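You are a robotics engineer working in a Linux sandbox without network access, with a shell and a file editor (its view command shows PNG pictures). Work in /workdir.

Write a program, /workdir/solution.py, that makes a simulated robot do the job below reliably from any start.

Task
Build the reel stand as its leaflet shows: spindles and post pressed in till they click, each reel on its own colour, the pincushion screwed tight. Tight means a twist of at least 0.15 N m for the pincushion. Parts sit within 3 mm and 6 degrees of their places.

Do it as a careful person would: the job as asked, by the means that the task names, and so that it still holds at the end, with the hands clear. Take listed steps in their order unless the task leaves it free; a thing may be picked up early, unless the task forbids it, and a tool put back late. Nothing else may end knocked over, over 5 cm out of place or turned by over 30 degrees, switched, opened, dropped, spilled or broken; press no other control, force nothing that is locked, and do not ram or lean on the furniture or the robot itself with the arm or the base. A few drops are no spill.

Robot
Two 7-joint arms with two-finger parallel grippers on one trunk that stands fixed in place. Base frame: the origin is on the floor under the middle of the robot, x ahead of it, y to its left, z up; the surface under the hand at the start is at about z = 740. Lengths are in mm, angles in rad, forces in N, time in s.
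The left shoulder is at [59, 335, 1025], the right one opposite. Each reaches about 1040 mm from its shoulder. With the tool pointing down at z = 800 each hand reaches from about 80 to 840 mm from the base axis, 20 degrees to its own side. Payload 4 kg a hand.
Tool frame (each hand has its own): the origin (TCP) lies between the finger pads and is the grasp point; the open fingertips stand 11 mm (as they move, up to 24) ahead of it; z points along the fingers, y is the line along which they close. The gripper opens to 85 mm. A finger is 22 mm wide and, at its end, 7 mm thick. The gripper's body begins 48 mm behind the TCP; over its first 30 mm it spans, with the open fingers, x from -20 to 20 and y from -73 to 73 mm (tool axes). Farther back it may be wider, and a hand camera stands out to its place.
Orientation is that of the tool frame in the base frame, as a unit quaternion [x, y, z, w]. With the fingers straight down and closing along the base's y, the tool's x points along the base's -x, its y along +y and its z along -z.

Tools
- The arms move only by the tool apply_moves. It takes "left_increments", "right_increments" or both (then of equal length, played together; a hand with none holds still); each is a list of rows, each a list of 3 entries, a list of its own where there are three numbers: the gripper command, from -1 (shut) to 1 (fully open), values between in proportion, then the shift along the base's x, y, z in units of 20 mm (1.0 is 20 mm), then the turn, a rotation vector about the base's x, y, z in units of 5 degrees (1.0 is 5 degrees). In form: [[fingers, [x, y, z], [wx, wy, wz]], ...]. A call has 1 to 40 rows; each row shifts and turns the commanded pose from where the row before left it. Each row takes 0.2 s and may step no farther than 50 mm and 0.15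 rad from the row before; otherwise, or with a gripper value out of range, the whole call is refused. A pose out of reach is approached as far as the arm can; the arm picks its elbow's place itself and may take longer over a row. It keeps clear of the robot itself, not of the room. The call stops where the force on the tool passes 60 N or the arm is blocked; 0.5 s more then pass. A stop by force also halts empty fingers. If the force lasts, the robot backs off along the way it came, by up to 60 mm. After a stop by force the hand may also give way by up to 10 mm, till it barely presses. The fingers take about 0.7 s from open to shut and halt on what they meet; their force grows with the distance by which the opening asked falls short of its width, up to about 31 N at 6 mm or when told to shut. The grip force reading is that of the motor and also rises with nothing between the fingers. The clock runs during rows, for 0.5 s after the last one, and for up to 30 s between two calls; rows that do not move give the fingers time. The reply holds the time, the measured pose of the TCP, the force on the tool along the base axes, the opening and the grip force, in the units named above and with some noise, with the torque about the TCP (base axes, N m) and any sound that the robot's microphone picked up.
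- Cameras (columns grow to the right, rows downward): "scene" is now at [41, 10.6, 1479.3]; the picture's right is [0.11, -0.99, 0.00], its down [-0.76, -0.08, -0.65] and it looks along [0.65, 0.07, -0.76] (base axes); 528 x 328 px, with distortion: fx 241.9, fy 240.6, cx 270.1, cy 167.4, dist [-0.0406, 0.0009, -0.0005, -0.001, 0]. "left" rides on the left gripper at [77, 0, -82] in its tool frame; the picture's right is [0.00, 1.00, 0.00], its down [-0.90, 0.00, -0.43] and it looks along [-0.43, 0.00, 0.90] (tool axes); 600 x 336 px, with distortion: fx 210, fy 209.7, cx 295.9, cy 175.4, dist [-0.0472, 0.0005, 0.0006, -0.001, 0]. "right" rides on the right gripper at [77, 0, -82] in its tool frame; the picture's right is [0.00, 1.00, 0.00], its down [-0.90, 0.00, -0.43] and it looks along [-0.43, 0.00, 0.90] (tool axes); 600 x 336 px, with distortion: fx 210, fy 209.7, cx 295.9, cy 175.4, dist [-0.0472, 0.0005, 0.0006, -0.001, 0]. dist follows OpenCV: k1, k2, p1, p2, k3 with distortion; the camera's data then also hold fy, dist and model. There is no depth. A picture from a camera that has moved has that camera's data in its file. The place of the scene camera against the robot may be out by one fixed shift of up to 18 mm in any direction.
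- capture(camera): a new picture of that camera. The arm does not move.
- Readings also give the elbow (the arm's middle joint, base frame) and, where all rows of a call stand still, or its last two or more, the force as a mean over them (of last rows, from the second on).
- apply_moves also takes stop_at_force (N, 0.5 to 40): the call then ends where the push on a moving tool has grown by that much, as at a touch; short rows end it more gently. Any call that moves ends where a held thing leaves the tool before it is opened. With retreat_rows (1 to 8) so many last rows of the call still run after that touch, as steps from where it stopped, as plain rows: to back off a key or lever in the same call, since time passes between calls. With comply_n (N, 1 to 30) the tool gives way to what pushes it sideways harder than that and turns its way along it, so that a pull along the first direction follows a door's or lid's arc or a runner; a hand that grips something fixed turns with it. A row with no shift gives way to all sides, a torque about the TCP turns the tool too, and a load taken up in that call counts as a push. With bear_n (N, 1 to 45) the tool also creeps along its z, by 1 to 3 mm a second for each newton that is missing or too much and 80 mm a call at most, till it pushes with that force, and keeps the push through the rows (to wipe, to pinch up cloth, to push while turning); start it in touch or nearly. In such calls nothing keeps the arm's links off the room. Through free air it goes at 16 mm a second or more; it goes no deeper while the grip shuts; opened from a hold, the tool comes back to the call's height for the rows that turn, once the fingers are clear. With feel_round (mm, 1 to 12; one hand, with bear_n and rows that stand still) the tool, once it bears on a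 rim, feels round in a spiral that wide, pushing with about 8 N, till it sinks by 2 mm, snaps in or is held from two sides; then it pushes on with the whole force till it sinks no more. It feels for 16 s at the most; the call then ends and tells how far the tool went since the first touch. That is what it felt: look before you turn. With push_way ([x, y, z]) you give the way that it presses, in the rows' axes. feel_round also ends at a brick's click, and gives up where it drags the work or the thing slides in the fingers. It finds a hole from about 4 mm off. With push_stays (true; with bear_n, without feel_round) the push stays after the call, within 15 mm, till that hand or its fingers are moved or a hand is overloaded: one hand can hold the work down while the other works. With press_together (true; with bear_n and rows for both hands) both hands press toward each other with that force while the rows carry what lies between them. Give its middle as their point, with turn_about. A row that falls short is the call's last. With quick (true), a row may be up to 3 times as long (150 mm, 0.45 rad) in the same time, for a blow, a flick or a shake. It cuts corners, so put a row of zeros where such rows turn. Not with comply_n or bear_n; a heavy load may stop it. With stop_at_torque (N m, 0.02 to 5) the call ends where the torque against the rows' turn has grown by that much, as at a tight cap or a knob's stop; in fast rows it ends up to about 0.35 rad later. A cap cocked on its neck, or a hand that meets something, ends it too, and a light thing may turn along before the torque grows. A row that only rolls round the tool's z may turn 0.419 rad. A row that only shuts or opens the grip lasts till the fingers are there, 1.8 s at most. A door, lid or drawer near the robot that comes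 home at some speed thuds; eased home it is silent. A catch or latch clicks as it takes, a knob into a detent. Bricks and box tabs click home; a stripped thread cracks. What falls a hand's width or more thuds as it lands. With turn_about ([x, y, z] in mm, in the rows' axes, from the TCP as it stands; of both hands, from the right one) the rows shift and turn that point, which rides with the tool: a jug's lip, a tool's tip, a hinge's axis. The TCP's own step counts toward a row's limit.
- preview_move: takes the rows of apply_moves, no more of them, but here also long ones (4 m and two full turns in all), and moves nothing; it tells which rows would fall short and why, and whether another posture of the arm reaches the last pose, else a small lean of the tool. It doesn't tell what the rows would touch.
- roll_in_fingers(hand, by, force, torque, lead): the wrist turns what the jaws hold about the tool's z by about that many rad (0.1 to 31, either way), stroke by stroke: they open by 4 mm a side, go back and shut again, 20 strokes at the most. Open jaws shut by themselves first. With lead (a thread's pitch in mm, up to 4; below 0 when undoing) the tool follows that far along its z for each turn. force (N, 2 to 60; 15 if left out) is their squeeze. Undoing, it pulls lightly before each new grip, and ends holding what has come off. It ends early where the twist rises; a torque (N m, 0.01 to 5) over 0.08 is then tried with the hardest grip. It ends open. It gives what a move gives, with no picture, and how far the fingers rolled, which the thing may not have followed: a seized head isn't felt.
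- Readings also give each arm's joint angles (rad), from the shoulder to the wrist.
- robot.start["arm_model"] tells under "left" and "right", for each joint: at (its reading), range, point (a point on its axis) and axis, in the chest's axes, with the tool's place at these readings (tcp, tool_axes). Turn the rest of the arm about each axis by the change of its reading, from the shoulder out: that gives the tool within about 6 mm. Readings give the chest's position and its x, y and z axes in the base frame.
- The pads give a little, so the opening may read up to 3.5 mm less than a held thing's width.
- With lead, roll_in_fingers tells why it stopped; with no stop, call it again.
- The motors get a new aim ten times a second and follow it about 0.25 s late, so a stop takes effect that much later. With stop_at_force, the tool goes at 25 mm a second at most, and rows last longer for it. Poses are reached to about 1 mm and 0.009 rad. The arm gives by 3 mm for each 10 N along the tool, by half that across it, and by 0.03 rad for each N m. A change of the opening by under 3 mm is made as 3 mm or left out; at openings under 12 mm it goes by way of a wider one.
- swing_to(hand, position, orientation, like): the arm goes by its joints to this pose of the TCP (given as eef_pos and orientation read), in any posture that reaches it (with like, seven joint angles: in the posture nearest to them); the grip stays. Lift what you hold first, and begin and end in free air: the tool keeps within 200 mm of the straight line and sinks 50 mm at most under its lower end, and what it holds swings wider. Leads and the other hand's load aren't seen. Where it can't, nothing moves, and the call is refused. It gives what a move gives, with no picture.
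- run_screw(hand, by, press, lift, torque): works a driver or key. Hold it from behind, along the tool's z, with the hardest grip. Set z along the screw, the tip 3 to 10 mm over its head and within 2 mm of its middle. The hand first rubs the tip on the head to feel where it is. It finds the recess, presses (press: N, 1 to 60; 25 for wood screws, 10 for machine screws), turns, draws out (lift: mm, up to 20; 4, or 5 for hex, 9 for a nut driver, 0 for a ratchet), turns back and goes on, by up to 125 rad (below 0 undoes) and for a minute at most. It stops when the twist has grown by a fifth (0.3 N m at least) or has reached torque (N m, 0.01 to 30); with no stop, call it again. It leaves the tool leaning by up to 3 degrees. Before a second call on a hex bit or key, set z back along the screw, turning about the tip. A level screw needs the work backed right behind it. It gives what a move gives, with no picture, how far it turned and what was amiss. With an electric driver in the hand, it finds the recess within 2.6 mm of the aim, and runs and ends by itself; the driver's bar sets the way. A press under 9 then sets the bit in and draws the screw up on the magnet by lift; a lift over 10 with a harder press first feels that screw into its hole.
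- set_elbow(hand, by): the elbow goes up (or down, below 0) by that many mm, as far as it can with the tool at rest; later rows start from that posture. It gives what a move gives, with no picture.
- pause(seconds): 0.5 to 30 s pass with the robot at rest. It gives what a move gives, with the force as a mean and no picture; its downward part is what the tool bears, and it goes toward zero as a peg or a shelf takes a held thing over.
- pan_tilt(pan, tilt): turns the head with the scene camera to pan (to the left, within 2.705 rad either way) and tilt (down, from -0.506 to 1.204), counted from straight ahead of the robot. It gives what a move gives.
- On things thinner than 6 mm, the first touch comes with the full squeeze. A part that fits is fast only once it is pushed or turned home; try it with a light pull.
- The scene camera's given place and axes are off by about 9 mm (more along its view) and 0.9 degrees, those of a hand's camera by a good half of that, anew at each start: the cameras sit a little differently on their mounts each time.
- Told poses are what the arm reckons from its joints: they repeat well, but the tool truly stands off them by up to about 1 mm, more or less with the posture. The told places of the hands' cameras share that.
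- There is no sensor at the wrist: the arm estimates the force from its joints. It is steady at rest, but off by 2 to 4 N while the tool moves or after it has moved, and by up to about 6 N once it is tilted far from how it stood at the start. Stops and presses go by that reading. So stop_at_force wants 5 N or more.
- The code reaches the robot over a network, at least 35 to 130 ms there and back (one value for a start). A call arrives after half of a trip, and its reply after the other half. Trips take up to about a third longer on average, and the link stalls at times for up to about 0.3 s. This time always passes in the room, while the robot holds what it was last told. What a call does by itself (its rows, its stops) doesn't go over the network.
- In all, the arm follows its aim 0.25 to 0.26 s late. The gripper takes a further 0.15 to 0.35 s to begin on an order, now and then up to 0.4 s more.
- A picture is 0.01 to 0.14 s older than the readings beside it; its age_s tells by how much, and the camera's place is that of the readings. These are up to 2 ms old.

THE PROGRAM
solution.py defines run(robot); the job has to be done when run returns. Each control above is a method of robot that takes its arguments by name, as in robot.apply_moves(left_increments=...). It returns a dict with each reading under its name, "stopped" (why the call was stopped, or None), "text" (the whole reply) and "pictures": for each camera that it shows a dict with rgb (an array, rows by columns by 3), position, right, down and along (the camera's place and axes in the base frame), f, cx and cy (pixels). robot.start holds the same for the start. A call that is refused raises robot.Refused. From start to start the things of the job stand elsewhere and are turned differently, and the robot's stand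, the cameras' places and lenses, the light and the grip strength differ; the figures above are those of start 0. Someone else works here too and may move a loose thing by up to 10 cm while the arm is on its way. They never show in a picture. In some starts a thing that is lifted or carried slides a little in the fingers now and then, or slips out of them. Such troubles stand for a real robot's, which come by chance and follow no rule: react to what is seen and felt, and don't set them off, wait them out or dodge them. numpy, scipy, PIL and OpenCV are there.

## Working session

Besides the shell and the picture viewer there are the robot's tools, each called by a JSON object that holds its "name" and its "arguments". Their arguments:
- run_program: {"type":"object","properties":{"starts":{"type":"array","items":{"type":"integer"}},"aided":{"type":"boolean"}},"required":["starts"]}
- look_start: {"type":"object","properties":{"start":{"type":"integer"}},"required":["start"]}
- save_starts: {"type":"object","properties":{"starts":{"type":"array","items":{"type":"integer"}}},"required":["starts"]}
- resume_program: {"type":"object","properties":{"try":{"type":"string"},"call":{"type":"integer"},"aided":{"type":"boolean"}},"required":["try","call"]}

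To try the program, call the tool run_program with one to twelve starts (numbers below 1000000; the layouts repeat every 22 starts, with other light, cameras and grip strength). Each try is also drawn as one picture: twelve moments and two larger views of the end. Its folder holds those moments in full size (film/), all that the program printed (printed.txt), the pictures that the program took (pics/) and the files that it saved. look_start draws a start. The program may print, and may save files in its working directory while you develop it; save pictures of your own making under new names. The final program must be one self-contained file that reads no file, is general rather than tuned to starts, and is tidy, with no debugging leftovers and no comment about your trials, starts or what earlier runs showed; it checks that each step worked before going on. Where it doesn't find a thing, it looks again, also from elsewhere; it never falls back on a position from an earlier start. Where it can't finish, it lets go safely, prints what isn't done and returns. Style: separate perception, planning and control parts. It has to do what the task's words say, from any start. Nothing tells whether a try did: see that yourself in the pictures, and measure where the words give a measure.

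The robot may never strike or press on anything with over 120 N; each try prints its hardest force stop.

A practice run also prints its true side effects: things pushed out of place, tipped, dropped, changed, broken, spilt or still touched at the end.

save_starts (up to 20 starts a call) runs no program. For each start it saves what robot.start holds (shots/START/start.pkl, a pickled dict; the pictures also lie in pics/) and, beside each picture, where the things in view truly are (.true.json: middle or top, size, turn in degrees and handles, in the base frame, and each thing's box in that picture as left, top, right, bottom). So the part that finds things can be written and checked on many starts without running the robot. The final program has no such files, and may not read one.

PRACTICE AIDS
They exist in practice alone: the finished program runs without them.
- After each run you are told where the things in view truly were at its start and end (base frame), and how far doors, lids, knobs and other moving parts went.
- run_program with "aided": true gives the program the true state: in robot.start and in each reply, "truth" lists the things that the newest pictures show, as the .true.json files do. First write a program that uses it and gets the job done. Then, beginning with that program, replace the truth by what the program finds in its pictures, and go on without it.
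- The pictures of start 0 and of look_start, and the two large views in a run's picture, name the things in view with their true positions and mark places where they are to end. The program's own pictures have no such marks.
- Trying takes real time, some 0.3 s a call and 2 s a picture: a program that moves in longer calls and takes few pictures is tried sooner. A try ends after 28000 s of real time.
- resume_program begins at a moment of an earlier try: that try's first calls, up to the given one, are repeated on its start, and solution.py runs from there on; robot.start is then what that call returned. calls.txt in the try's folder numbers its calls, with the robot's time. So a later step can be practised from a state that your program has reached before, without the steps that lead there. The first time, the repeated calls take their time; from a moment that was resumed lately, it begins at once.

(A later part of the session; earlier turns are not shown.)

```bash
cd /workdir && cat src/g_job.py
```

```text
# ======================================================================================
# Control: the job
# ======================================================================================

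SEARCH_ORDER = ("disc", "cushion", "reel", "bobbin", "post")
# How far a part goes down from where it meets its peg or hole.
ENGAGED = {"spindle": BASE_TOP - HOLE_FLOOR, "reel": HOLE_FLOOR + SPINDLE_LENGTH - BASE_TOP,
           "post": TENON_TOP - BASE_TOP, "disc": POST_NECK - POST_SHOULDER,
           "bobbin": DISC_HEIGHT - DISC_PLATE, "cushion": THREAD_LENGTH}
# The forces (N) with which a push fit is pressed while it is still in the fingers, and then on its top.
PUSH_FITS = {"spindle": (18, 30), "post": (22,)}
TOP_PRESSES = (28, 40)
LOOSE_FITS = ("reel", "disc", "bobbin")
# The cushion is turned in strokes of several steps under a push of BEARING (N), till the twist
# has grown by TIGHT (N m).
STEP = 14.0
STROKE = 6 * STEP
BEARING = 10.0
TIGHT = 0.3
# Offsets for one attempt after another: at a seat, at a hole of the rack, and of the views of the table.
SEAT_OFFSETS = [(0, 0), (0, 0), (-3, 0), (3, 0)]
RACK_OFFSETS = [(0, 0), (-3, 0), (3, 0), (0, -3), (0, 3), (-6, 0), (6, 0)]
VIEW_SHIFTS = (0, 0, -60, 60, 0, -30, 30)


class Builder:
    def __init__(self, robot):
        self.robot = robot
        self.arms = {side: Arm(robot, side) for side in ("left", "right")}
        self.arm = self.arms["left"]
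        self.base = self.rack = self.table = self.hues = self.origin = None
        self.loose, self.slots, self.twists = [], [], []
        self.failed_rightings = 0

    @property
    def mounted(self):
        return [slot.part for slot in self.slots if slot.part]

    @property
    def things(self):
        return [thing for thing in [self.base, self.rack] + self.loose + self.mounted if thing]

    @property
    def reaches(self):
        return {side: arm.reach for side, arm in self.arms.items()}

    @property
    def turns_left(self):
        return THREAD_LENGTH / THREAD_LEAD - len(self.twists) * STEP / 360

    def missing(self, kind):
        return [slot for slot in self.slots if slot.kind == kind and not slot.part]

    # ---- getting about -----------------------------------------------------------------

    def travel(self, arm, goal):
        """Goes up, across over everything on the way, and down to the goal."""
        if (is_askew(arm.pose) or is_askew(goal)) and (goal.rot * arm.pose.rot.inv()).magnitude() > 0.3:
            self.travel(arm, arm.reach.aloft(arm.pose.rot))
            arm.swing(arm.reach.aloft(goal.rot))
        height = safe_height(arm.pose.pos, goal.pos, max(arm.hang(), arm.hang(goal)), self.things)
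        arm.rise(height)
        over = goal.shifted(max(0, height - goal.pos[2]) * UP)
        try:
            arm.move(over)
        except Trouble:
            if arm.stopped or (arm.held and not arm.holds()):
                raise
            aside = 70 * UP - 60 * heading(arm.reach.bearing(arm.pose.pos))
            arm.move(arm.pose.shifted(aside))
            arm.swing(over.shifted(aside))
            arm.move(over)
        arm.move(goal, pace=25)

    def look_from(self, arm, goal):
        height = safe_height(goal.pos, goal.pos, arm.hang(goal), self.things)
        self.travel(arm, goal.shifted(max(0, height - goal.pos[2]) * UP))
        return arm.look()

    def park(self, arm):
        if not arm.parked:
            self.travel(arm, Pose(np.array([540, arm.sign * 440, TABLE_Z + 250]), hand_turn(0, 15)))
            arm.parked = True

    def use(self, side):
        """Gives one arm the room, with the other out of its way."""
        self.park(self.arms["right" if side == "left" else "left"])
        self.arm = self.arms[side]
        return self.arm

    def use_nearer(self, place):
        return self.use("left" if place[1] > 0 else "right")

    # ---- looking round -----------------------------------------------------------------

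    def sweep_views(self, arm, shift=0.0):
        """Pictures of the arm's half of the table from three places."""
        arm.rise(TABLE_Z + 200)
        arm.ask_opening(85)
        return [self.look_from(arm, Pose(np.array([x - abs(shift), arm.sign * y + shift, TABLE_Z + 245]),
                                         hand_turn(arm.sign * yaw, 25)))
                for x, y, yaw in ((610, 350, 0), (710, 320, 0), (640, 160, -15))]

    def base_views(self, arm, base, yaws):
        bearing = arm.reach.bearing(base.pos)
        return [self.look_from(arm, viewpoint(base(BASE_TOP * UP), bearing + yaw, 30, 290)) for yaw in yaws]

    def calibrated_views(self, arm):
        """Sets the mount of the arm's camera; gives the views taken for that and the base's pose."""
        views = []
        for shift, yaws in ((0, (-35, 35)), (-70, (-20, 20)), (70, (-50, 0))):
            views += self.sweep_views(arm, shift)
            mount, base = spot_base(views)
            if base is not None:
                views += self.base_views(arm, base, yaws)
                mount, base, _ = calibrate(views, mount, base)
                arm.mount, base, error = calibrate(views, mount, base)
                if error < 0.3:
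                    return views, base
        raise Trouble(f"the {arm.side} camera doesn't find the base")

    def survey(self):
        for arm in self.arms.values():
            arm.swing(Pose(np.array([610, arm.sign * 350, TABLE_Z + 245]), hand_turn(0, 25)))
        views, _ = self.calibrated_views(self.arms["right"])
        more, base = self.calibrated_views(self.use("left"))
        views += more
        self.base = Thing("base", align_with_tenon(views, base))
        self.slots = list_slots(self.base)
        self.table = find_table(views, self.base.pose)
        self.hues = thread_hues(views, self.base.pose)
        if not self.take_stock(views):
            self.look_again(None, 30)

    def take_stock(self, views, lost=None):
        """Finds what is still to be mounted, with a thorough search for the lost kind; tells if that is all."""
        self.loose = []
        self.rack = find_rack(views) or self.rack
        for kind in SEARCH_ORDER:
            if self.missing(kind):
                self.loose += find_things(views, kind, len(self.missing(kind)), self.table, self.things, kind == lost)
        if self.rack:
            self.loose += find_spindles(views, self.rack, len(self.missing("spindle")), self.table,
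                                        self.things, lost == "spindle")
        reels = [thing for thing in self.loose if thing.kind == "reel"]
        if reels:
            name_reels(views, reels, self.hues, [slot.ring for slot in self.missing("reel")], self.things)
        return len(self.loose) + len(self.mounted) == len(self.slots)

    def look_again(self, kind, shift):
        """Looks over the whole table anew, and from other places too if something isn't found."""
        views = []
        for aside in (shift, 45 - abs(shift)):
            for side in sorted(self.arms, key=lambda side: side != self.arm.side):
                views += self.sweep_views(self.use(side), aside)
            self.seek_stand(nearest_views(views, self.base.top, 2))
            if self.take_stock(views, kind):
                break

    def seek_stand(self, views):
        pose, met = find_stand(views, self.base, self.mounted)
        if met > SURE:
            self.move_stand(pose)

    def track_stand(self, view):
        """Brings the poses of the base and of all on it up to date; tells whether the view shows it."""
        held = [Thing(self.arm.held.kind, view.tool * self.arm.held.pose)] if self.arm.held else []
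        pose, met = fit_stand([view], self.base, self.mounted, self.loose + held)
        if met > SURE:
            self.move_stand(pose)
        return met > SURE

    def move_stand(self, pose):
        change = pose * self.base.pose.inv()
        for thing in [self.base] + self.mounted:
            thing.pose = change * thing.pose

    # ---- taking a thing ----------------------------------------------------------------

    def confirm(self, arm, thing, reach, least):
        """Measures a thing from close by, and tells how far it stands from where it was thought."""
        view, before = arm.look(), thing.top
        if thing.kind == "spindle" and not thing.lies:
            pose, met = settle_spindle(view, thing, reach)
        else:
            pose, met = settle([view], thing, reach, self.things)
        if met < least:
            raise Trouble(f"the {thing.kind} isn't where it was")
        thing.pose = pose
        return np.linalg.norm(thing.top - before)

    def seize(self, arm, thing, grasp, width, opening):
        """Comes down over a thing and grips it; grasp gives the tool's pose for where it is by now."""
        above = max(thing.top[2] + 14 - (grasp().pos[2] - arm.hang(grasp())), 30) * UP
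        arm.ask_opening(opening)
        self.travel(arm, grasp().shifted(above))
        self.confirm(arm, thing, 9, FAIR if thing.kind == "post" else SURE)
        arm.move(grasp().shifted(above), within=1.5)
        for pace, radius in ((5, 0), (3, 0), (3, 2), (3, 3)):
            if arm.off(grasp()) > 2.5:
                if radius:
                    arm.wiggle(radius)
                arm.feel_to(grasp(), pace)
        if arm.pose.pos[2] - grasp().pos[2] > 2.5:
            raise Trouble(f"the fingers met something beside the {thing.kind}")
        if not thing.lies and self.confirm(arm, thing, 4, FAIR) > 3:
            raise Trouble(f"the {thing.kind} has moved")
        arm.move(grasp(), within=1.5)
        if thing.lies and thing.kind == "spindle":
            arm.feel_down(arm.pose.pos[2] - 2.5, 2.5)
        arm.grip(thing, width)
        self.loose.remove(thing)

    def take(self, thing, seat):
        """Picks up a standing thing in a way that suits its seat too; gives the arm that holds it."""
        grip = GRIPS[thing.kind]
        plan = plan_transfer(self.reaches, thing, seat, self.things, self.table,
                             STROKE / 2 if thing.kind == "cushion" else 0)
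        if plan is None:
            raise Trouble(f"no arm reaches the {thing.kind}")
        arm = self.use(plan.side)
        pads = plan.hold.inv()(PAD_MIDDLE)[2]

        def grasp():
            yaw = plan.yaw + (wrap(thing.pose.yaw - plan.yaw, 90) if thing.kind in SYMMETRY else 0)
            return upright(thing.pose(pads * UP) - pads * UP, yaw) * plan.hold.inv()

        self.seize(arm, thing, grasp, grip.width, grip.opening)
        arm.held.pose = centred_hold(arm.pose, thing.pose, pads)
        self.origin = upright(thing.pose.pos, (arm.pose * arm.held.pose).yaw)
        arm.rise(arm.pose.pos[2] + 26, pace=9)
        return arm

    def set_down(self, arm, place):
        """Lowers the held thing to a place, feeling for the hole in the rack, and lets go."""
        tool = place * arm.held.pose.inv()
        into_rack = arm.held.kind == "spindle" and place.tilt < 45
        self.travel(arm, tool.shifted(36 * UP))
        for offset in RACK_OFFSETS:
            arm.rise(tool.pos[2] + 30, pace=10)
            arm.move(tool.shifted(turn(tool.yaw).apply([*offset, 30])), pace=10, within=1)
            arm.lower(tool.pos[2], 2)
            print(len(self.robot.log), "set down", arm.held.kind, offset, round(arm.pose.pos[2] - tool.pos[2], 1))  # DEBUG
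            if not into_rack or arm.pose.pos[2] - tool.pos[2] < 6:
                break
        else:
            raise Trouble("the spindle doesn't go into the rack")
        arm.release()
        arm.rise(arm.pose.pos[2] + 60, pace=10)

    # ---- a thing that has fallen over --------------------------------------------------

    def inspect(self, thing):
        """Measures a fallen thing from close by; tells whether it is really there."""
        arm = self.use_nearer(thing.middle)
        bearing, aside = arm.reach.bearing(thing.middle), thing.pose.rot.apply([0, 45, 0])
        views = [self.look_from(arm, viewpoint(thing.middle + way * aside, bearing + 30 * way, 25, 150))
                 for way in (-1, 0, 1)]
        thing.pose, met = settle_fallen(views, thing, self.things)
        print(len(self.robot.log), "inspect", thing.kind, thing.middle.round(), round(met, 2))  # DEBUG
        if thing.kind == "spindle":
            thing.pose = dome_first(views, thing, self.base.pose.pos - self.rack.pose.pos)
        return met > SURE

    def make_room(self, thing):
        """Puts a standing thing aside if it keeps the hands from a fallen one."""
        plans = plan_righting(self.reaches, thing, self.things, self.table)
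        if plans and plans[0].cost < CRAMPED:
            return
        other = find_hindrance(self.reaches, thing, self.loose, self.things, self.table)
        if other:
            print(len(self.robot.log), "make room", other.kind, other.middle.round())  # DEBUG
            spot = upright(free_spots(self.arm.reach, self.things, self.table)[0])
            arm = self.take(other, spot)
            _, yaw = best_stance(arm.reach, other.kind, spot, arm.held.pose, self.things, self.table, 60)
            other.pose = upright(spot.pos, yaw)
            self.set_down(arm, other.pose)
            self.loose.append(other)

    def right(self, thing):
        """Stands a lying thing up, if need be after laying it in a better place; gives the plan that did it."""
        for _ in range(1 if thing.propped else 2):
            plans = plan_righting(self.reaches, thing, self.things, self.table)
            if not plans:
                break
            plan = plans[self.failed_rightings % len(plans)]
            print(len(self.robot.log), "right", thing.kind, thing.middle.round(), plan.side, round(plan.cost, 1), "lean", round((plan.start * plan.grasp).tilt - 180), plan.width, "to", plan.goal.pos.round(), round(plan.goal.tilt))  # DEBUG
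            arm, hold, thing.pose = self.use(plan.side), plan.grasp.inv(), plan.start
            self.failed_rightings += 1
            self.seize(arm, thing, lambda: thing.pose * plan.grasp, plan.width, plan.opening)
            arm.held.pose = hold.shifted((arm.held.middle - replace(thing, pose=hold).middle) * [1, 0, 1])
            self.origin, thing.pose = arm.pose * arm.held.pose, plan.goal
            arm.rise(arm.pose.pos[2] + 26, pace=9)
            self.set_down(arm, plan.goal)
            self.loose.append(thing)
            self.failed_rightings = 0
            if not thing.lies:
                return plan
        return None

    def descend(self, arm, tool, opening):
        arm.ask_opening(opening)
        self.travel(arm, tool.shifted(60 * UP))
        arm.feel_to(tool, 5)

    def stands_on_foot(self, spindle):
        """Looks from close by which end of a spindle in the rack is up."""
        arm, grip = self.use_nearer(spindle.top), GRIPS["spindle"]
        hold = nominal_hold("spindle", grip.pitch, grip.heights[0])
        others = [thing for thing in self.things if thing is not spindle]
        _, yaw = best_stance(arm.reach, "spindle", spindle.pose, hold, others, self.table, 60)
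        self.descend(arm, upright(spindle.pose.pos, yaw) * hold.inv(), grip.opening)
        return shows_dome(arm.look(), spindle)

    def stand_up(self, thing):
        """Stands a fallen thing up again; a spindle that is then on its head is laid back and taken anew."""
        if not self.inspect(thing):
            self.loose.remove(thing)
            return
        self.make_room(thing)
        plan = self.right(thing)
        if plan and thing.kind == "spindle" and not self.stands_on_foot(thing):
            arm = self.use(plan.side)
            self.descend(arm, plan.goal * plan.grasp, plan.opening)
            arm.grip(thing, plan.width)
            arm.rise(arm.pose.pos[2] + 26, pace=9)
            self.set_down(arm, self.origin)
            thing.pose = replace(thing, pose=self.origin).end_for_end
            self.right(thing)

    # ---- putting it on the stand -------------------------------------------------------

    def gauge(self, arm):
        """Touches the base's top with the held spindle's foot, to learn how far it has slid."""
        level = self.base.pose.pos[2] + BASE_TOP - 0.5
        arm.feel_down(arm.pose.pos[2] - (arm.pose * arm.held.pose).pos[2] + level - 12, 1.5)
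        foot = arm.pose * arm.held.pose
        print(len(self.robot.log), "gauged", round(level - foot.pos[2], 1))  # DEBUG
        arm.held.pose = arm.pose.inv() * foot.shifted((level - foot.pos[2]) * UP)

    def aim(self, arm, slot, yaw, in_doubt):
        """Looks at the held thing and its seat from just above; gives the tool's seated pose."""
        part = arm.held

        def seated():
            turned = wrap(slot.seat.yaw - yaw, 90) if part.kind in SYMMETRY else 0
            return upright(slot.seat.pos, yaw + turned) * part.pose.inv()

        lift = ENGAGED[part.kind] + 30
        back = -16 * heading(yaw) if part.kind == "spindle" else 0
        gauged = False
        for _ in range(3):
            self.travel(arm, seated().shifted(lift * UP + back))
            view = arm.look()
            hold, met = fit_held(view, part.kind, part.pose, gauged)
            slid = np.linalg.norm(hold.pos - part.pose.pos) > 2.5
            print(f"{len(self.robot.log) - 1} {part.kind} {met:.2f}", np.round(turn(-view.tool.yaw).apply((view.tool * hold).pos - (view.tool * part.pose).pos), 1)) if met < 0.5 or slid else 0  # DEBUG
            if not self.track_stand(view):
                self.seek_stand(self.base_views(arm, self.base.pose, (0,)))
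            elif part.kind == "spindle" and not gauged and (slid or in_doubt):
                self.gauge(arm)
                gauged = True
            else:
                break
        else:
            raise Trouble("the stand isn't where it was")
        if met > FAIR:
            part.pose = hold
        if part.kind == "bobbin":
            disc = slot.carrier.part
            pose, met = settle([view], disc, 2, self.things + [Thing("bobbin", view.tool * part.pose)])
            if met > SURE:
                disc.pose = pose
        return seated()

    @staticmethod
    def catch_thread(arm):
        """Gives the held cushion a short turn under a light push; tells whether the thread took."""
        start, axis = arm.pose, (arm.pose * arm.held.pose).pos
        arm.follow(*(start.turned(turn(-angle), axis).shifted(-3 * UP) for angle in range(0, 31, 5)),
                   bearing=True)
        arm.ease()
        if arm.is_held_down():
            return True
        arm.follow(start, bearing=True)
        arm.ease()
        return False

    def start_on_seat(self, arm, slot, yaw):
        """Brings the held thing onto its peg or into its hole; gives the tool's seated pose."""
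        depth, clicks = ENGAGED[slot.kind], arm.clicks
        for attempt, offset in enumerate(SEAT_OFFSETS):
            seated = self.aim(arm, slot, yaw, attempt == 1).shifted(turn(yaw).apply([*offset, 0]))
            arm.approach(seated.shifted((depth + (20 if slot.kind == "disc" else 10)) * UP))
            for radius in (0, 1.5, 2.5):
                if radius:
                    print(f"{len(self.robot.log)} wiggle {slot.kind} {radius} at {arm.pose.pos[2] - seated.pos[2] - depth:.1f}") if radius > 2 else 0  # DEBUG
                    arm.wiggle(radius)
                arm.feel_to(seated.shifted((depth - 12) * UP), 1.5)
                inside = seated.pos[2] + depth - arm.pose.pos[2] > 7 or arm.clicks > clicks
                if self.catch_thread(arm) if slot.kind == "cushion" else inside:
                    return seated
            arm.rise(seated.pos[2] + depth + 12, pace=10)
        raise Trouble(f"the {slot.kind} doesn't go onto its seat")

    @staticmethod
    def slide_home(arm, seated):
        """Lowers the held thing along its peg."""
        arm.feel_down(seated.pos[2] - 1, 4)
        if arm.pose.pos[2] - seated.pos[2] > 3:
            print("high", arm.held.kind, round(arm.pose.pos[2] - seated.pos[2], 1))  # DEBUG
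            arm.wiggle(1.5)
            arm.feel_down(seated.pos[2] - 1, 4)

    def sits(self, arm, part):
        """Looks whether a part is where it was left, and measures it."""
        for yaw in (None, -25, 25):
            view = arm.look() if yaw is None else \
                self.look_from(arm, viewpoint(part.top, arm.reach.bearing(part.top) + yaw, 40, 170))
            if not self.track_stand(view):
                self.seek_stand([view])
            pose = find_in_place(view, part, self.things)
            if pose:
                part.pose = pose
                return True
        return False

    def insert(self, arm, slot):
        """Brings the held thing onto its seat and as far home as the fingers can."""
        part, clicks = arm.held, arm.clicks
        sweep = 15 if part.kind == "cushion" else 0
        _, yaw = best_stance(arm.reach, part.kind, slot.seat, part.pose, self.things, self.table, 60, sweep)
        seated = self.start_on_seat(arm, slot, yaw + sweep)
        for force in PUSH_FITS.get(part.kind, ()):
            if arm.clicks == clicks:
                arm.press(force, max(arm.pose.pos[2] - seated.pos[2], 0))
        if part.kind in LOOSE_FITS:
            self.slide_home(arm, seated)

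    def put(self, arm, slot):
        """Mounts the held thing and looks whether it sits, also if it has slipped out right over its seat."""
        part, clicks = arm.held, arm.clicks
        try:
            self.insert(arm, slot)
        except Trouble:
            over_seat = np.linalg.norm(((arm.pose * part.pose).pos - slot.seat.pos)[:2]) < 5
            if not over_seat or arm.holds_loose():
                raise
        arm.release()
        part.pose = slot.seat.shifted((part.kind == "cushion") * THREAD_LENGTH * UP)
        arm.rise(part.top[2] + arm.hang() + 35, pace=15)
        clicked = part.kind in PUSH_FITS and arm.clicks > clicks
        slot.part, slot.side, slot.home = part, arm.side, clicked or part.kind in LOOSE_FITS
        if not self.sits(arm, part) and not clicked:
            slot.part, slot.home = None, False
            raise Trouble(f"the {part.kind} isn't on its seat")

    # ---- making it fast ----------------------------------------------------------------

    def press_on_top(self, slot):
        """Presses a push fit home with the shut fingers of the nearer arm; tells whether it clicked."""
        part = slot.part
        arm = self.use_nearer(part.top)
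        clicks = arm.clicks
        if np.linalg.norm(arm.pose.pos[:2] - part.top[:2]) > 50:
            self.look_from(arm, viewpoint(part.top, arm.reach.bearing(part.top), 25, 170))
            self.sits(arm, part)
        tool = pressing_pose(arm.reach, part.top)
        arm.set_opening(0)
        arm.move(tool.shifted(20 * UP), pace=15, within=1.5)
        arm.feel_down(tool.pos[2] - 3, 2)
        for force in TOP_PRESSES:
            if arm.clicks == clicks:
                arm.press(force, 5)
        arm.move(tool.shifted(35 * UP), pace=15)
        arm.set_opening(60)
        print(len(self.robot.log), "pressed on", part.kind, arm.clicks > clicks)  # DEBUG
        self.sits(arm, part)
        return arm.clicks > clicks

    def stroke(self, arm, axis):
        """Turns the gripped cushion on by one stroke; tells whether it came tight.

        The hand bears down meanwhile, so that the stand doesn't turn along. The twist is read after
        each step and set against what the arm has read while the cushion ran freely.
        """
        pressed, twists, tight = arm.pushing(BEARING), self.twists, False
        arm.follow(pressed, pace=5, bearing=True)
        for angle in np.arange(STEP, STROKE + 1, STEP):
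            arm.follow(pressed.turned(turn(-angle), axis), bearing=True)
            twists.append(arm.twist)
            tight = self.turns_left < 0.2 and np.mean(twists[-2:]) - np.median(twists) > TIGHT
            if tight:
                print(len(self.robot.log), "tight", len(twists) * STEP, np.round(twists[-5:] - np.median(twists), 2), round(np.max(np.convolve(twists[:-6] - np.median(twists), [0.5, 0.5])), 2))  # DEBUG
                break
        arm.ease()
        return tight

    def tighten(self, slot):
        """Turns the cushion down its thread, stroke by stroke; tells whether it came tight.

        The axis of the strokes follows the one that is felt, but stays near the one that was seen.
        """
        arm = self.use(slot.side)
        hold, yaw = screwing_stance(arm.reach, slot.part, self.things, self.table, STROKE / 2)
        axis = seen = slot.seat.pos

        def tool(angle):
            foot = axis + max(self.turns_left, 0) * THREAD_LEAD * UP
            return upright(foot, yaw + STROKE / 2 - angle) * hold.inv()

        arm.ask_opening(GRIPS["cushion"].opening)
        self.travel(arm, tool(0).shifted(45 * UP))
        arm.feel_to(tool(0), 5)
        while self.turns_left > -3:
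            arm.grip(slot.part, GRIPS["cushion"].width)
            start = arm.pose
            if self.stroke(arm, axis):
                arm.release()
                return True
            felt = still_point(start, arm.pose, seen[2] + CUSHION_RIM / 2)
            axis = seen + np.clip(felt - seen, -2, 2) * [1, 1, 0]
            arm.release()
            arm.follow(*map(tool, np.arange(STROKE - STEP, -1, -STEP)))
        return False

    # ---- the whole job -----------------------------------------------------------------

    def let_go(self):
        """Frees the hand: a loose thing goes back to its place or else straight down, a mounted one stays."""
        arm = self.arm
        with suppress(Trouble):
            if arm.holds_loose():
                try:
                    self.set_down(arm, self.origin)
                except Trouble:
                    if arm.held and arm.holds():
                        arm.feel_down(TABLE_Z, 4)
        if arm.held:
            arm.release()

    def fill(self, slot):
        """Fits the part for one slot; after any trouble it frees the hand, looks round and tries anew."""
        lost = False
        for attempt, shift in enumerate(VIEW_SHIFTS):
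            try:
                if lost:
                    self.let_go()
                    self.look_again(slot.kind, shift)
                    lost = False
                for thing in [thing for thing in self.loose if thing.lies]:
                    self.stand_up(thing)
                if not slot.part:
                    self.put(self.take(choose(self.loose, slot, attempt), slot.seat), slot)
                if not slot.home:
                    slot.home = self.tighten(slot) if slot.kind == "cushion" else self.press_on_top(slot)
                if slot.home:
                    return
            except (Trouble, self.robot.Refused) as trouble:
                print(f"Looking again: {trouble}")
                print("  at", len(self.robot.log))  # DEBUG
                lost = True
        raise Trouble(f"the {slot.kind} couldn't be fitted")

    def build(self):
        self.survey()
        for slot in self.slots:
            self.fill(slot)

    def withdraw(self):
        for step in [self.let_go] + [partial(self.park, arm) for arm in self.arms.values()]:
            try:
                step()
            except (Trouble, self.robot.Refused) as trouble:
                print(f"While withdrawing: {trouble}")


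def run(robot):
    builder = Builder(robot)
    try:
        builder.build()
    except (Trouble, robot.Refused) as trouble:
        left = Counter(slot.kind for slot in builder.slots if not slot.home)
        print(f"Stopped: {trouble}. Not done:", ", ".join(f"{n} x {kind}" for kind, n in left.items()) or "all")
    finally:
        builder.withdraw()
```

```bash
cd /workdir && cat src/c_find.py src/f_arm.py; cat sv3.py resume.py x12.py
```

```text
# ======================================================================================
# Perception: the base and the cameras' mounts
# ======================================================================================

RING = [circle(21.3, BASE_TOP, "vivid", count=32)]


class Chart:
    """A level grid over the table on which views are laid out and compared."""

    def __init__(self, step):
        self.step = step
        self.xs, self.ys = np.arange(440, 900, step), np.arange(-640, 640, step)

    def lay(self, view, height, image):
        """An image as it falls on a level above the table, and where it is valid."""
        pixels = view.project(plane(self.xs, self.ys, TABLE_Z + height))
        return view.sample(pixels, image), view.sample(pixels, view.free)

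    def ring_mean(self, values, valid, inner, outer, stretch=0, yaw=0):
        """The mean over a ring round each cell, and the share of the ring that is valid.

        The ring may be stretched to an oval, both ways along yaw.
        """
        offsets = around(np.ceil((outer + stretch) / self.step)) * self.step
        along, across, _ = abs(turn(-yaw).apply(offsets)).T
        radius = np.hypot(np.maximum(along - stretch, 0), across).reshape(round(len(offsets) ** 0.5), -1)
        kernel = ((radius >= inner) & (radius <= outer)).astype(np.float32)
        share, total = (cv2.filter2D(a, -1, kernel / kernel.sum(), borderType=cv2.BORDER_CONSTANT)
                        for a in (valid, values * valid))
        return total / np.maximum(share, 0.05), share

    def blend(self, views, ratings):
        """The mean of the views' scores where each is valid; a near view counts more."""
        total = weight = 0
        for view, (score, valid) in zip(views, ratings):
            away = np.hypot(self.xs[:, None] - view.camera.pos[0], self.ys - view.camera.pos[1])
            trust = valid / (1 + (away / 250) ** 4)
            total, weight = total + trust * score, weight + trust
        return total / (weight + 0.05)

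    def standing_out(self, views, height, measure, inside, outside, cap, *oval):
        """By how much a measure of colour is higher in one ring than in another, over all views."""
        def rate(view):
            laid = self.lay(view, height, measure(view.rgb))
            (first, share), (second, rest) = (self.ring_mean(*laid, *r, *oval) for r in (inside, outside))
            return np.clip(first - second, -cap, cap) / cap, (share > 0.75) & (rest > 0.4)

        return self.blend(views, map(rate, views))

    def filling(self, views, height, measure, radius, none, full):
        """How far a spot is filled with a colour, whose measure runs from none to full, over all views."""
        def rate(view):
            image = np.clip((measure(view.rgb) - none) / (full - none), 0, 1)
            mean, share = self.ring_mean(*self.lay(view, height, image), 0, radius)
            return mean, share > 0.75

        return self.blend(views, map(rate, views))

    def peaks(self, score, least, apart):
        """Places and scores of the highest cells, the best first; of a flat top, its middle."""
        score, found, cells = score.copy(), [], plane(self.xs, self.ys, TABLE_Z)
        while (top := score.max()) > least and len(found) < 24:
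            away = np.linalg.norm(cells - cells[score == top][0], axis=-1)
            flat = (away < min(apart, 20)) & (score >= 0.95 * top)
            found.append((cells[flat].mean(0), float(top)))
            score[away < apart] = -np.inf
        return found

    def best_of(self, scores, least, apart):
        """The same over several layers of scores, each peak with the key of the layer that gives it."""
        for place, top in self.peaks(reduce(np.maximum, scores.values()), least, apart):
            cell = abs(self.xs - place[0]).argmin(), abs(self.ys - place[1]).argmin()
            yield place, top, max(scores, key=lambda key: scores[key][cell])

    def gather(self, layers, offsets):
        """For each cell, the mean of what several layers of scores hold, each at its offset from there."""
        steps = (offsets[:, :2] / self.step).round().astype(int)
        return np.mean([np.roll(layer, -step, (0, 1)) for layer, step in zip(layers, steps)], 0)

    def pattern(self, score, points, yaws, least):
        """The pose at which a set of points collects the highest mean score, or None; and the score to beat."""
        pose = None
        for yaw in yaws:
            mean = self.gather([score] * len(points), turn(yaw).apply(points))
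            for place, least in self.peaks(mean, least, np.inf):
                pose = upright(place, yaw)
        return pose, least


def vividness(rgb):
    return np.ptp(rgb, axis=-1)


def set_mounts(views, mount):
    for view in views:
        view.set_mount(mount)


def spot_base(views):
    """A rough mount of the views' camera and, by its six vivid rings, a rough pose of the base or None.

    A camera sits off most along its view, and that changes the size of the pattern.
    """
    chart, best, least = Chart(3.0), (np.zeros(6), None), 0.35
    for along in range(-24, 25, 8):
        mount = np.r_[along * UP, np.zeros(3)]
        set_mounts(views, mount)
        rings = chart.standing_out(views, BASE_TOP, vividness, (8, 18), (24, 29), 0.2)
        pose, least = chart.pattern(rings, HOLES, range(0, 60, 3), least)
        if pose:
            best = mount, pose
    return best


def ring_pixels(view, base):
    """The middles of the rings that the view shows whole, by their number."""
    found = {}
    for k, place in enumerate(base(HOLES)):
        if view.shows(place + RING[0].points).mean() > 0.8:
            pose, met = fit([view], RING, upright(place), play((9, 9, 9)), 12)
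            if met > 0.75:
                found[k] = view.project(pose(BASE_TOP * UP))
    return found


def finger_edges():
    """The outlines of the open fingers' pads and grey strips, in the tool frame."""
    lines = [((11, 43.75, 6), (11, 43.75, -25), "light", 12),
             ((11, 49, -25), (11, 49, -2), "light", 10),
             ((11, 49, 8), (11, 43.75, 8), "blue", 5),
             ((9, 42.35, 10.1), (-7, 42.35, 10.1), "dark", 8),
             ((-10.55, 42.35, 4), (-10.55, 42.35, -22), "dark", 10)]
    mirror = np.array([1, -1, 1])
    return [line(a, b, channel, count) for a, b, channel, count in lines] \
        + [line(b * mirror, a * mirror, channel, count) for a, b, channel, count in lines]


def finger_pixels(views):
    """Where the open pads lie in the picture, as pairs of a tool point and its pixel."""
    view = copy(views[0])
    view.rgb = np.median([each.rgb for each in views], 0)
    view.free = np.ones_like(view.free)
    shifts = view.tool.rot.apply(around(8, 0.5)[:, [2, 0, 1]])
    start = view.tool.shifted(shifts[edge_scores([view], finger_edges(), view.tool, shifts).argmax()])
    pose, met = fit([view], finger_edges(), start, play((3, 3, 3), (0, 0, 0.3), view.tool.rot), 2.5)
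    pads = np.array([[5.0, 44, -8], [5.0, -44, -8]])
    return list(zip(pads, view.project(pose(pads)))) if met > 0.7 else []


def calibrate(views, mount, base):
    """Refines the mount of a camera's views by the base's rings and by its own fingers.

    Gives the mount, the base's pose and the remaining error in pixels.
    """
    set_mounts(views, mount)
    rings = [(view, ring_pixels(view, base)) for view in views]
    rings = [(view, found) for view, found in rings if len(found) >= 3]
    if len(rings) < 3:
        return np.zeros(6), base, np.inf

    def misses(x, fingers):
        set_mounts(views, x[:6])
        middles = upright(x[6:9], x[9])(HOLES + BASE_TOP * UP)
        slack = x[10:].reshape(-1, 3)
        seen = [view.project(middles[k] + off) - pixel
                for (view, found), off in zip(rings, slack) for k, pixel in found.items()]
        seen += [views[0].project(views[0].tool(point)) - pixel for point, pixel in fingers]
        return np.r_[np.ravel(seen) / 0.15, x[:3] / (5, 5, 9), x[3:6] / 0.015, slack.ravel() / 0.7,
                     (x[8] - TABLE_Z) / 3]

    x = np.r_[mount, base.pos, base.yaw, np.zeros(3 * len(rings))]
    x = least_squares(misses, x, x_scale="jac", args=([],)).x
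    x = least_squares(misses, x, x_scale="jac", loss="soft_l1", f_scale=3,
                      args=(finger_pixels(views),)).x
    error = 0.15 * np.median(abs(misses(x, [])[:2 * sum(len(found) for _, found in rings)]))
    return x[:6], upright(x[6:9], x[9]), error


# ======================================================================================
# Control: one arm
# ======================================================================================

POSTURE = [0.0, 0.5, 0.0, 1.8, 0.0, 0.45]  # the first six joints (rad) with the elbow up
TOUCH = 6.0  # the least push (N) that tells a touch
SPRING = 1.15  # the push (N) for each mm that the tool is sent past a touch
GIVE = 0.45  # how far the tool then strays sideways for each mm, by the sine of its lean


class Arm:
    def __init__(self, robot, side):
        self.robot, self.side = robot, side
        self.sign = 1 if side == "left" else -1
        self.mount = np.zeros(6)
        self.fingers = 1.0
        self.held, self.width, self.ajar = None, 0.0, 85.0
        self.parked = False
        self.clicks = 0
        self.read(robot.start)
        self.aim = self.pose
        model = robot.start["arm_model"][side]
        joints = np.array(model["point"], float)
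        shoulder = robot.start["chest position"] + joints[1] @ np.array(robot.start["chest axes"])
        links = np.linalg.norm(np.diff([*joints[1:6:2], model["tcp"]], axis=0), axis=1)
        self.reach = Reach(shoulder, links[0] + links[1], links[2])

    def read(self, reply):
        self.pose = Pose(np.array(reply[f"{self.side}_eef_pos"], float),
                         Rotation.from_quat(reply[f"{self.side}_orientation"]))
        self.opening = float(np.clip(reply[f"{self.side}_gripper_width"], 0, 85))
        self.load, self.twist = -reply[f"{self.side}_ft_force"][2], reply[f"{self.side}_torque"][2]
        self.stopped = reply["stopped"]
        self.fell_short = "out of reach" in reply["text"]
        self.listen(reply)

    def listen(self, reply):
        self.clicks += any(sound in str(reply.get("heard")) for sound in ("snap", "click"))

    def look(self):
        reply = self.robot.capture(camera=self.side)
        self.listen(reply)
        return View(reply["pictures"][self.side], self.pose, self.opening, self.mount)

    def follow(self, *poses, pace=40.0, bearing=False, **options):
        """Goes through the poses, pace mm a row at most, and makes sure that a held thing came along.

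        Rows count from the commanded pose, which lies off the measured one while the arm is
        bearing on something.
        """
        rows = []
        for start, goal in zip((self.aim,) + poses, poses):
            shift, swing = goal.pos - start.pos, np.degrees((goal.rot * start.rot.inv()).as_rotvec())
            count = int(np.ceil(max(np.linalg.norm(shift) / pace, np.linalg.norm(swing) / 8, 1)))
            rows += [[self.fingers, (shift / count / 20).tolist(), (swing / count / 5).tolist()]] * count
        for first in range(0, len(rows), 40):
            self.read(self.robot.apply_moves(**{f"{self.side}_increments": rows[first:first + 40]},
                                             **options))
            if self.stopped or self.fell_short:
                break
        bearing = bearing and not (self.stopped or self.fell_short) and self.off(poses[-1]) > 1.8
        self.aim, self.parked = poses[-1] if bearing else self.pose, False
        if self.held and not self.holds():
            raise Trouble(f"the {self.held.kind} has left the fingers")

    def holds(self):
        return abs(self.opening - self.width) < 4

    def off(self, goal):
        """How far the tool is from a pose, counting a degree as a millimetre."""
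        return max(np.linalg.norm(goal.pos - self.pose.pos),
                   np.degrees((goal.rot * self.pose.rot.inv()).magnitude()))

    def move(self, goal, pace=40.0, within=3.0):
        """Goes straight to a pose through free air."""
        for _ in range(3):
            if self.off(goal) < min(within, 1.0):
                break
            self.follow(goal, pace=pace)
            if self.stopped:
                raise Trouble(f"the {self.side} arm was stopped: {self.stopped}")
            if self.off(goal) < within:
                break
        if self.off(goal) > 3.0:
            raise Trouble(f"the {self.side} arm fell short by {self.off(goal):.0f} mm")

    def swing(self, goal):
        """Goes to a pose by the joints, which also gives the arm its usual posture."""
        for roll in (0.0, 2.8, -2.8):
            with suppress(self.robot.Refused):
                self.read(self.robot.swing_to(hand=self.side, position=goal.pos.tolist(),
                                              orientation=goal.rot.as_quat().tolist(), like=POSTURE + [roll]))
                self.aim, self.parked = self.pose, False
                return
        raise Trouble(f"the {self.side} arm finds no way to swing")

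    def feel_to(self, goal, pace, force=TOUCH):
        """Goes straight toward a pose till the push grows by force, and eases off there."""
        self.follow(goal, pace=pace, bearing=True, stop_at_force=force)
        self.ease()

    def approach(self, goal):
        """Goes to a pose through what should be free air, and gives up at a touch."""
        for pace in (5, 3):
            if self.off(goal) > 3:
                self.feel_to(goal, pace)
        if self.off(goal) > 3:
            raise Trouble(f"the {self.side} hand met something on its way")
        self.move(goal, within=1.5)

    def feel_down(self, height, pace, force=TOUCH):
        self.feel_to(self.pose.shifted((height - self.pose.pos[2]) * UP), pace, force)

    def lower(self, height, pace):
        """Feels down for a floor at about that height; a stop well above it has to come twice."""
        self.feel_down(height - 2, pace)
        if self.pose.pos[2] - height > 6:
            self.feel_down(height - 2, pace)

    def pushing(self, force, slack=0.0):
        """Where to send the tool for a push straight down, with slack mm of travel to spare.

        The wrist gives toward where the hand leans, so the tool is sent back against that.
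        """
        way = -UP - GIVE * self.pose.rot.apply(UP) * [1, 1, 0]
        return self.pose.shifted((slack + force / SPRING) * way)

    def press(self, force, slack):
        self.feel_to(self.pushing(force, slack), 2, force)

    def ease(self):
        if self.aim is not self.pose:
            self.follow(self.pose)

    def wiggle(self, radius):
        """Bears down lightly and goes once round a small circle, so that a part slips off a rim."""
        down = self.pose.shifted(-4.5 * UP)
        ways = heading(self.pose.yaw + np.arange(180, 571, 30.0))
        self.follow(down, *(down.shifted(radius * way) for way in ways), down, bearing=True)
        self.ease()

    def is_held_down(self):
        """Tries with a light pull whether the held thing is fast: it stays down, or it weighs too much."""
        start = self.pose
        self.follow(start.shifted(5 * UP), pace=3, bearing=True)
        fast = self.pose.pos[2] - start.pos[2] < 3.4 or self.load > TOUCH
        self.follow(start)
        return fast

    def holds_loose(self):
        """Whether the fingers hold a thing that can be lifted away, unlike a cushion in its thread."""
        return self.held and self.holds() and not (self.held.kind == "cushion" and self.is_held_down())

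    def rise(self, height, pace=30.0):
        """Goes straight up to that height, or as near to it as the arm reaches."""
        for up in np.arange(height - self.pose.pos[2], 1, -10):
            if self.reach.margin(self.pose.shifted(up * UP)) > -10:
                self.move(self.pose.shifted(up * UP), pace)
                break

    def hang(self, tool=None):
        """How far the fingers and what they hold reach below the tool's origin."""
        tool = tool or self.pose
        below = tool.pos[2] - tool(hand_points(0))[:, 2].min()
        return max(below, tool.pos[2] - (tool * self.held.pose).pos[2] + 8) if self.held else below

    def ask_opening(self, opening):
        """Sets the opening that the fingers take during the next move."""
        self.held = None
        self.fingers = float(np.clip(opening / 42.5 - 1, -1, 1))

    def set_opening(self, opening):
        self.ask_opening(opening)
        self.follow(self.pose)

    def grip(self, thing, width):
        """Shuts the fingers on a thing of that width."""
        self.width, self.ajar = width, (self.fingers + 1) * 42.5
        self.set_opening(0)
        if not self.holds():
            self.release()
            raise Trouble(f"the fingers missed the {thing.kind}")
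        self.held = replace(thing, pose=self.pose.inv() * thing.pose)

    def release(self):
        """Opens the fingers as far as they were before the grip."""
        self.set_opening(self.ajar)


from t75 import *
import dev
cal={**pickle.load(open('v/cal0.pkl','rb')),**pickle.load(open('v/cal1.pkl','rb'))}
def survey(d):
    ms,p,y,t=cal[d]; views=[]
    for s,m in zip(('right','left'),ms):
        vs=[v for w,v in views_of(d,s)]
        vs=vs[:5] if len(vs)==5 else [vs[k] for k in (0,1,2,5,8)]
        set_mounts(vs,m); views+=vs
    return views,Thing('base',upright(p,y)),Table(*t)
"""resume.py RUN CALL [extra.py]: writes a solution.py that goes on from that call with the current sources."""
import sys,pickle,os,io,contextlib,base64,subprocess
from replay import *
d,n=sys.argv[1],int(sys.argv[2]); f=f'/workdir/runs/{d}/snap{n}.pkl'
if not os.path.exists(f):
    m=module(d); fake=Fake(load(d),n+1); b=m.Builder(fake)
    with contextlib.redirect_stdout(io.StringIO()):
        try: b.build()
        except End: pass
    assert fake.i==n+1,fake.i
    b.robot=None
    for a in b.arms.values(): a.robot=None
    pickle.dump(b,open(f,'wb'))
subprocess.run('./build.sh bare',shell=True)
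stub=f'''
import pickle as _p, io as _io, base64 as _b
class _U(_p.Unpickler):
    def find_class(s,m,n): return (_B if n=='Builder' else globals()[n]) if m=='sol' else super().find_class(m,n)
_B=Builder
def _make(robot):
    b=_U(_io.BytesIO(_b.b64decode({base64.b64encode(open(f,'rb').read())!r}))).load()
    b.robot=robot
    for a in b.arms.values(): a.robot=robot
    def build():
        todo=[s for s in b.slots if not s.home]
        if b.arm.held and not todo[0].part:
            try: b.put(b.arm,todo[0])
            except Trouble as t: print(t); b.let_go(); b.look_again(todo[0].kind,0)
        for s in todo[:_N]: b.fill(s)
    b.build=build
    return b
_N=99
_run0=run
def run(robot):
    global Builder
    globals()['_Builder']=Builder; Builder=_make
    try: _run0(robot)
    finally: Builder=_B
'''
extra=open(sys.argv[3]).read() if len(sys.argv)>3 else ''
open('solution.py','a').write(stub+extra+open('rec.py').read())

# ---- practice: staged drops ----
import builtins as _bi
def print(*a):
    if not str(a[0]).startswith(('fallen','  at','lead','spot')): _bi.print(*a)
_follow=Arm.follow; _state={'n':Counter(),'plan':None}
def _dropping(arm,*poses,pace=40.0,bearing=False,**options):
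    st=_state
    if st['plan'] is None:
        st['rng']=np.random.default_rng(int(abs(arm.robot.start['left_eef_pos'][0])*10)); st['plan']=DROPS(st['rng'])
    d=poses[-1].pos-arm.aim.pos
    if arm.held and not bearing and np.hypot(*d[:2])>90 and not is_askew(arm.pose) and 'aim' in [f.name for f in __import__('traceback').extract_stack()]:
        k=arm.held.kind; st['n'][k]+=1
        if (k,st['n'][k]) in st['plan']:
            N=int(np.ceil(np.linalg.norm(d)/40)); j=int(st['rng'].integers(max(N//3-1,0),max(N-1,1))); op=(arm.width+5)/42.5-1
            rows=[[-1 if i<j else op,(d/N/20*(i<N)).tolist(),[0,0,0]] for i in range(j+4)]
            arm.robot.apply_moves(**{arm.side+'_increments':rows})
            arm.read(arm.robot.apply_moves(**{arm.side+'_increments':[[-1,[0,0,0],[0,0,0]]]})); arm.aim=arm.pose
            raise Trouble(f'STAGED {k} {len(arm.robot.log)}')
    return _follow(arm,*poses,pace=pace,bearing=bearing,**options)
Arm.follow=_dropping
def _build(self):
    self.survey()
    for slot in self.slots[:NSLOTS]: self.fill(slot)
Builder.build=_build
VIEW_SHIFTS=VIEW_SHIFTS[:5]
NSLOTS=6
def DROPS(rng): return [('spindle',1),('spindle',4),('spindle',7)]
```

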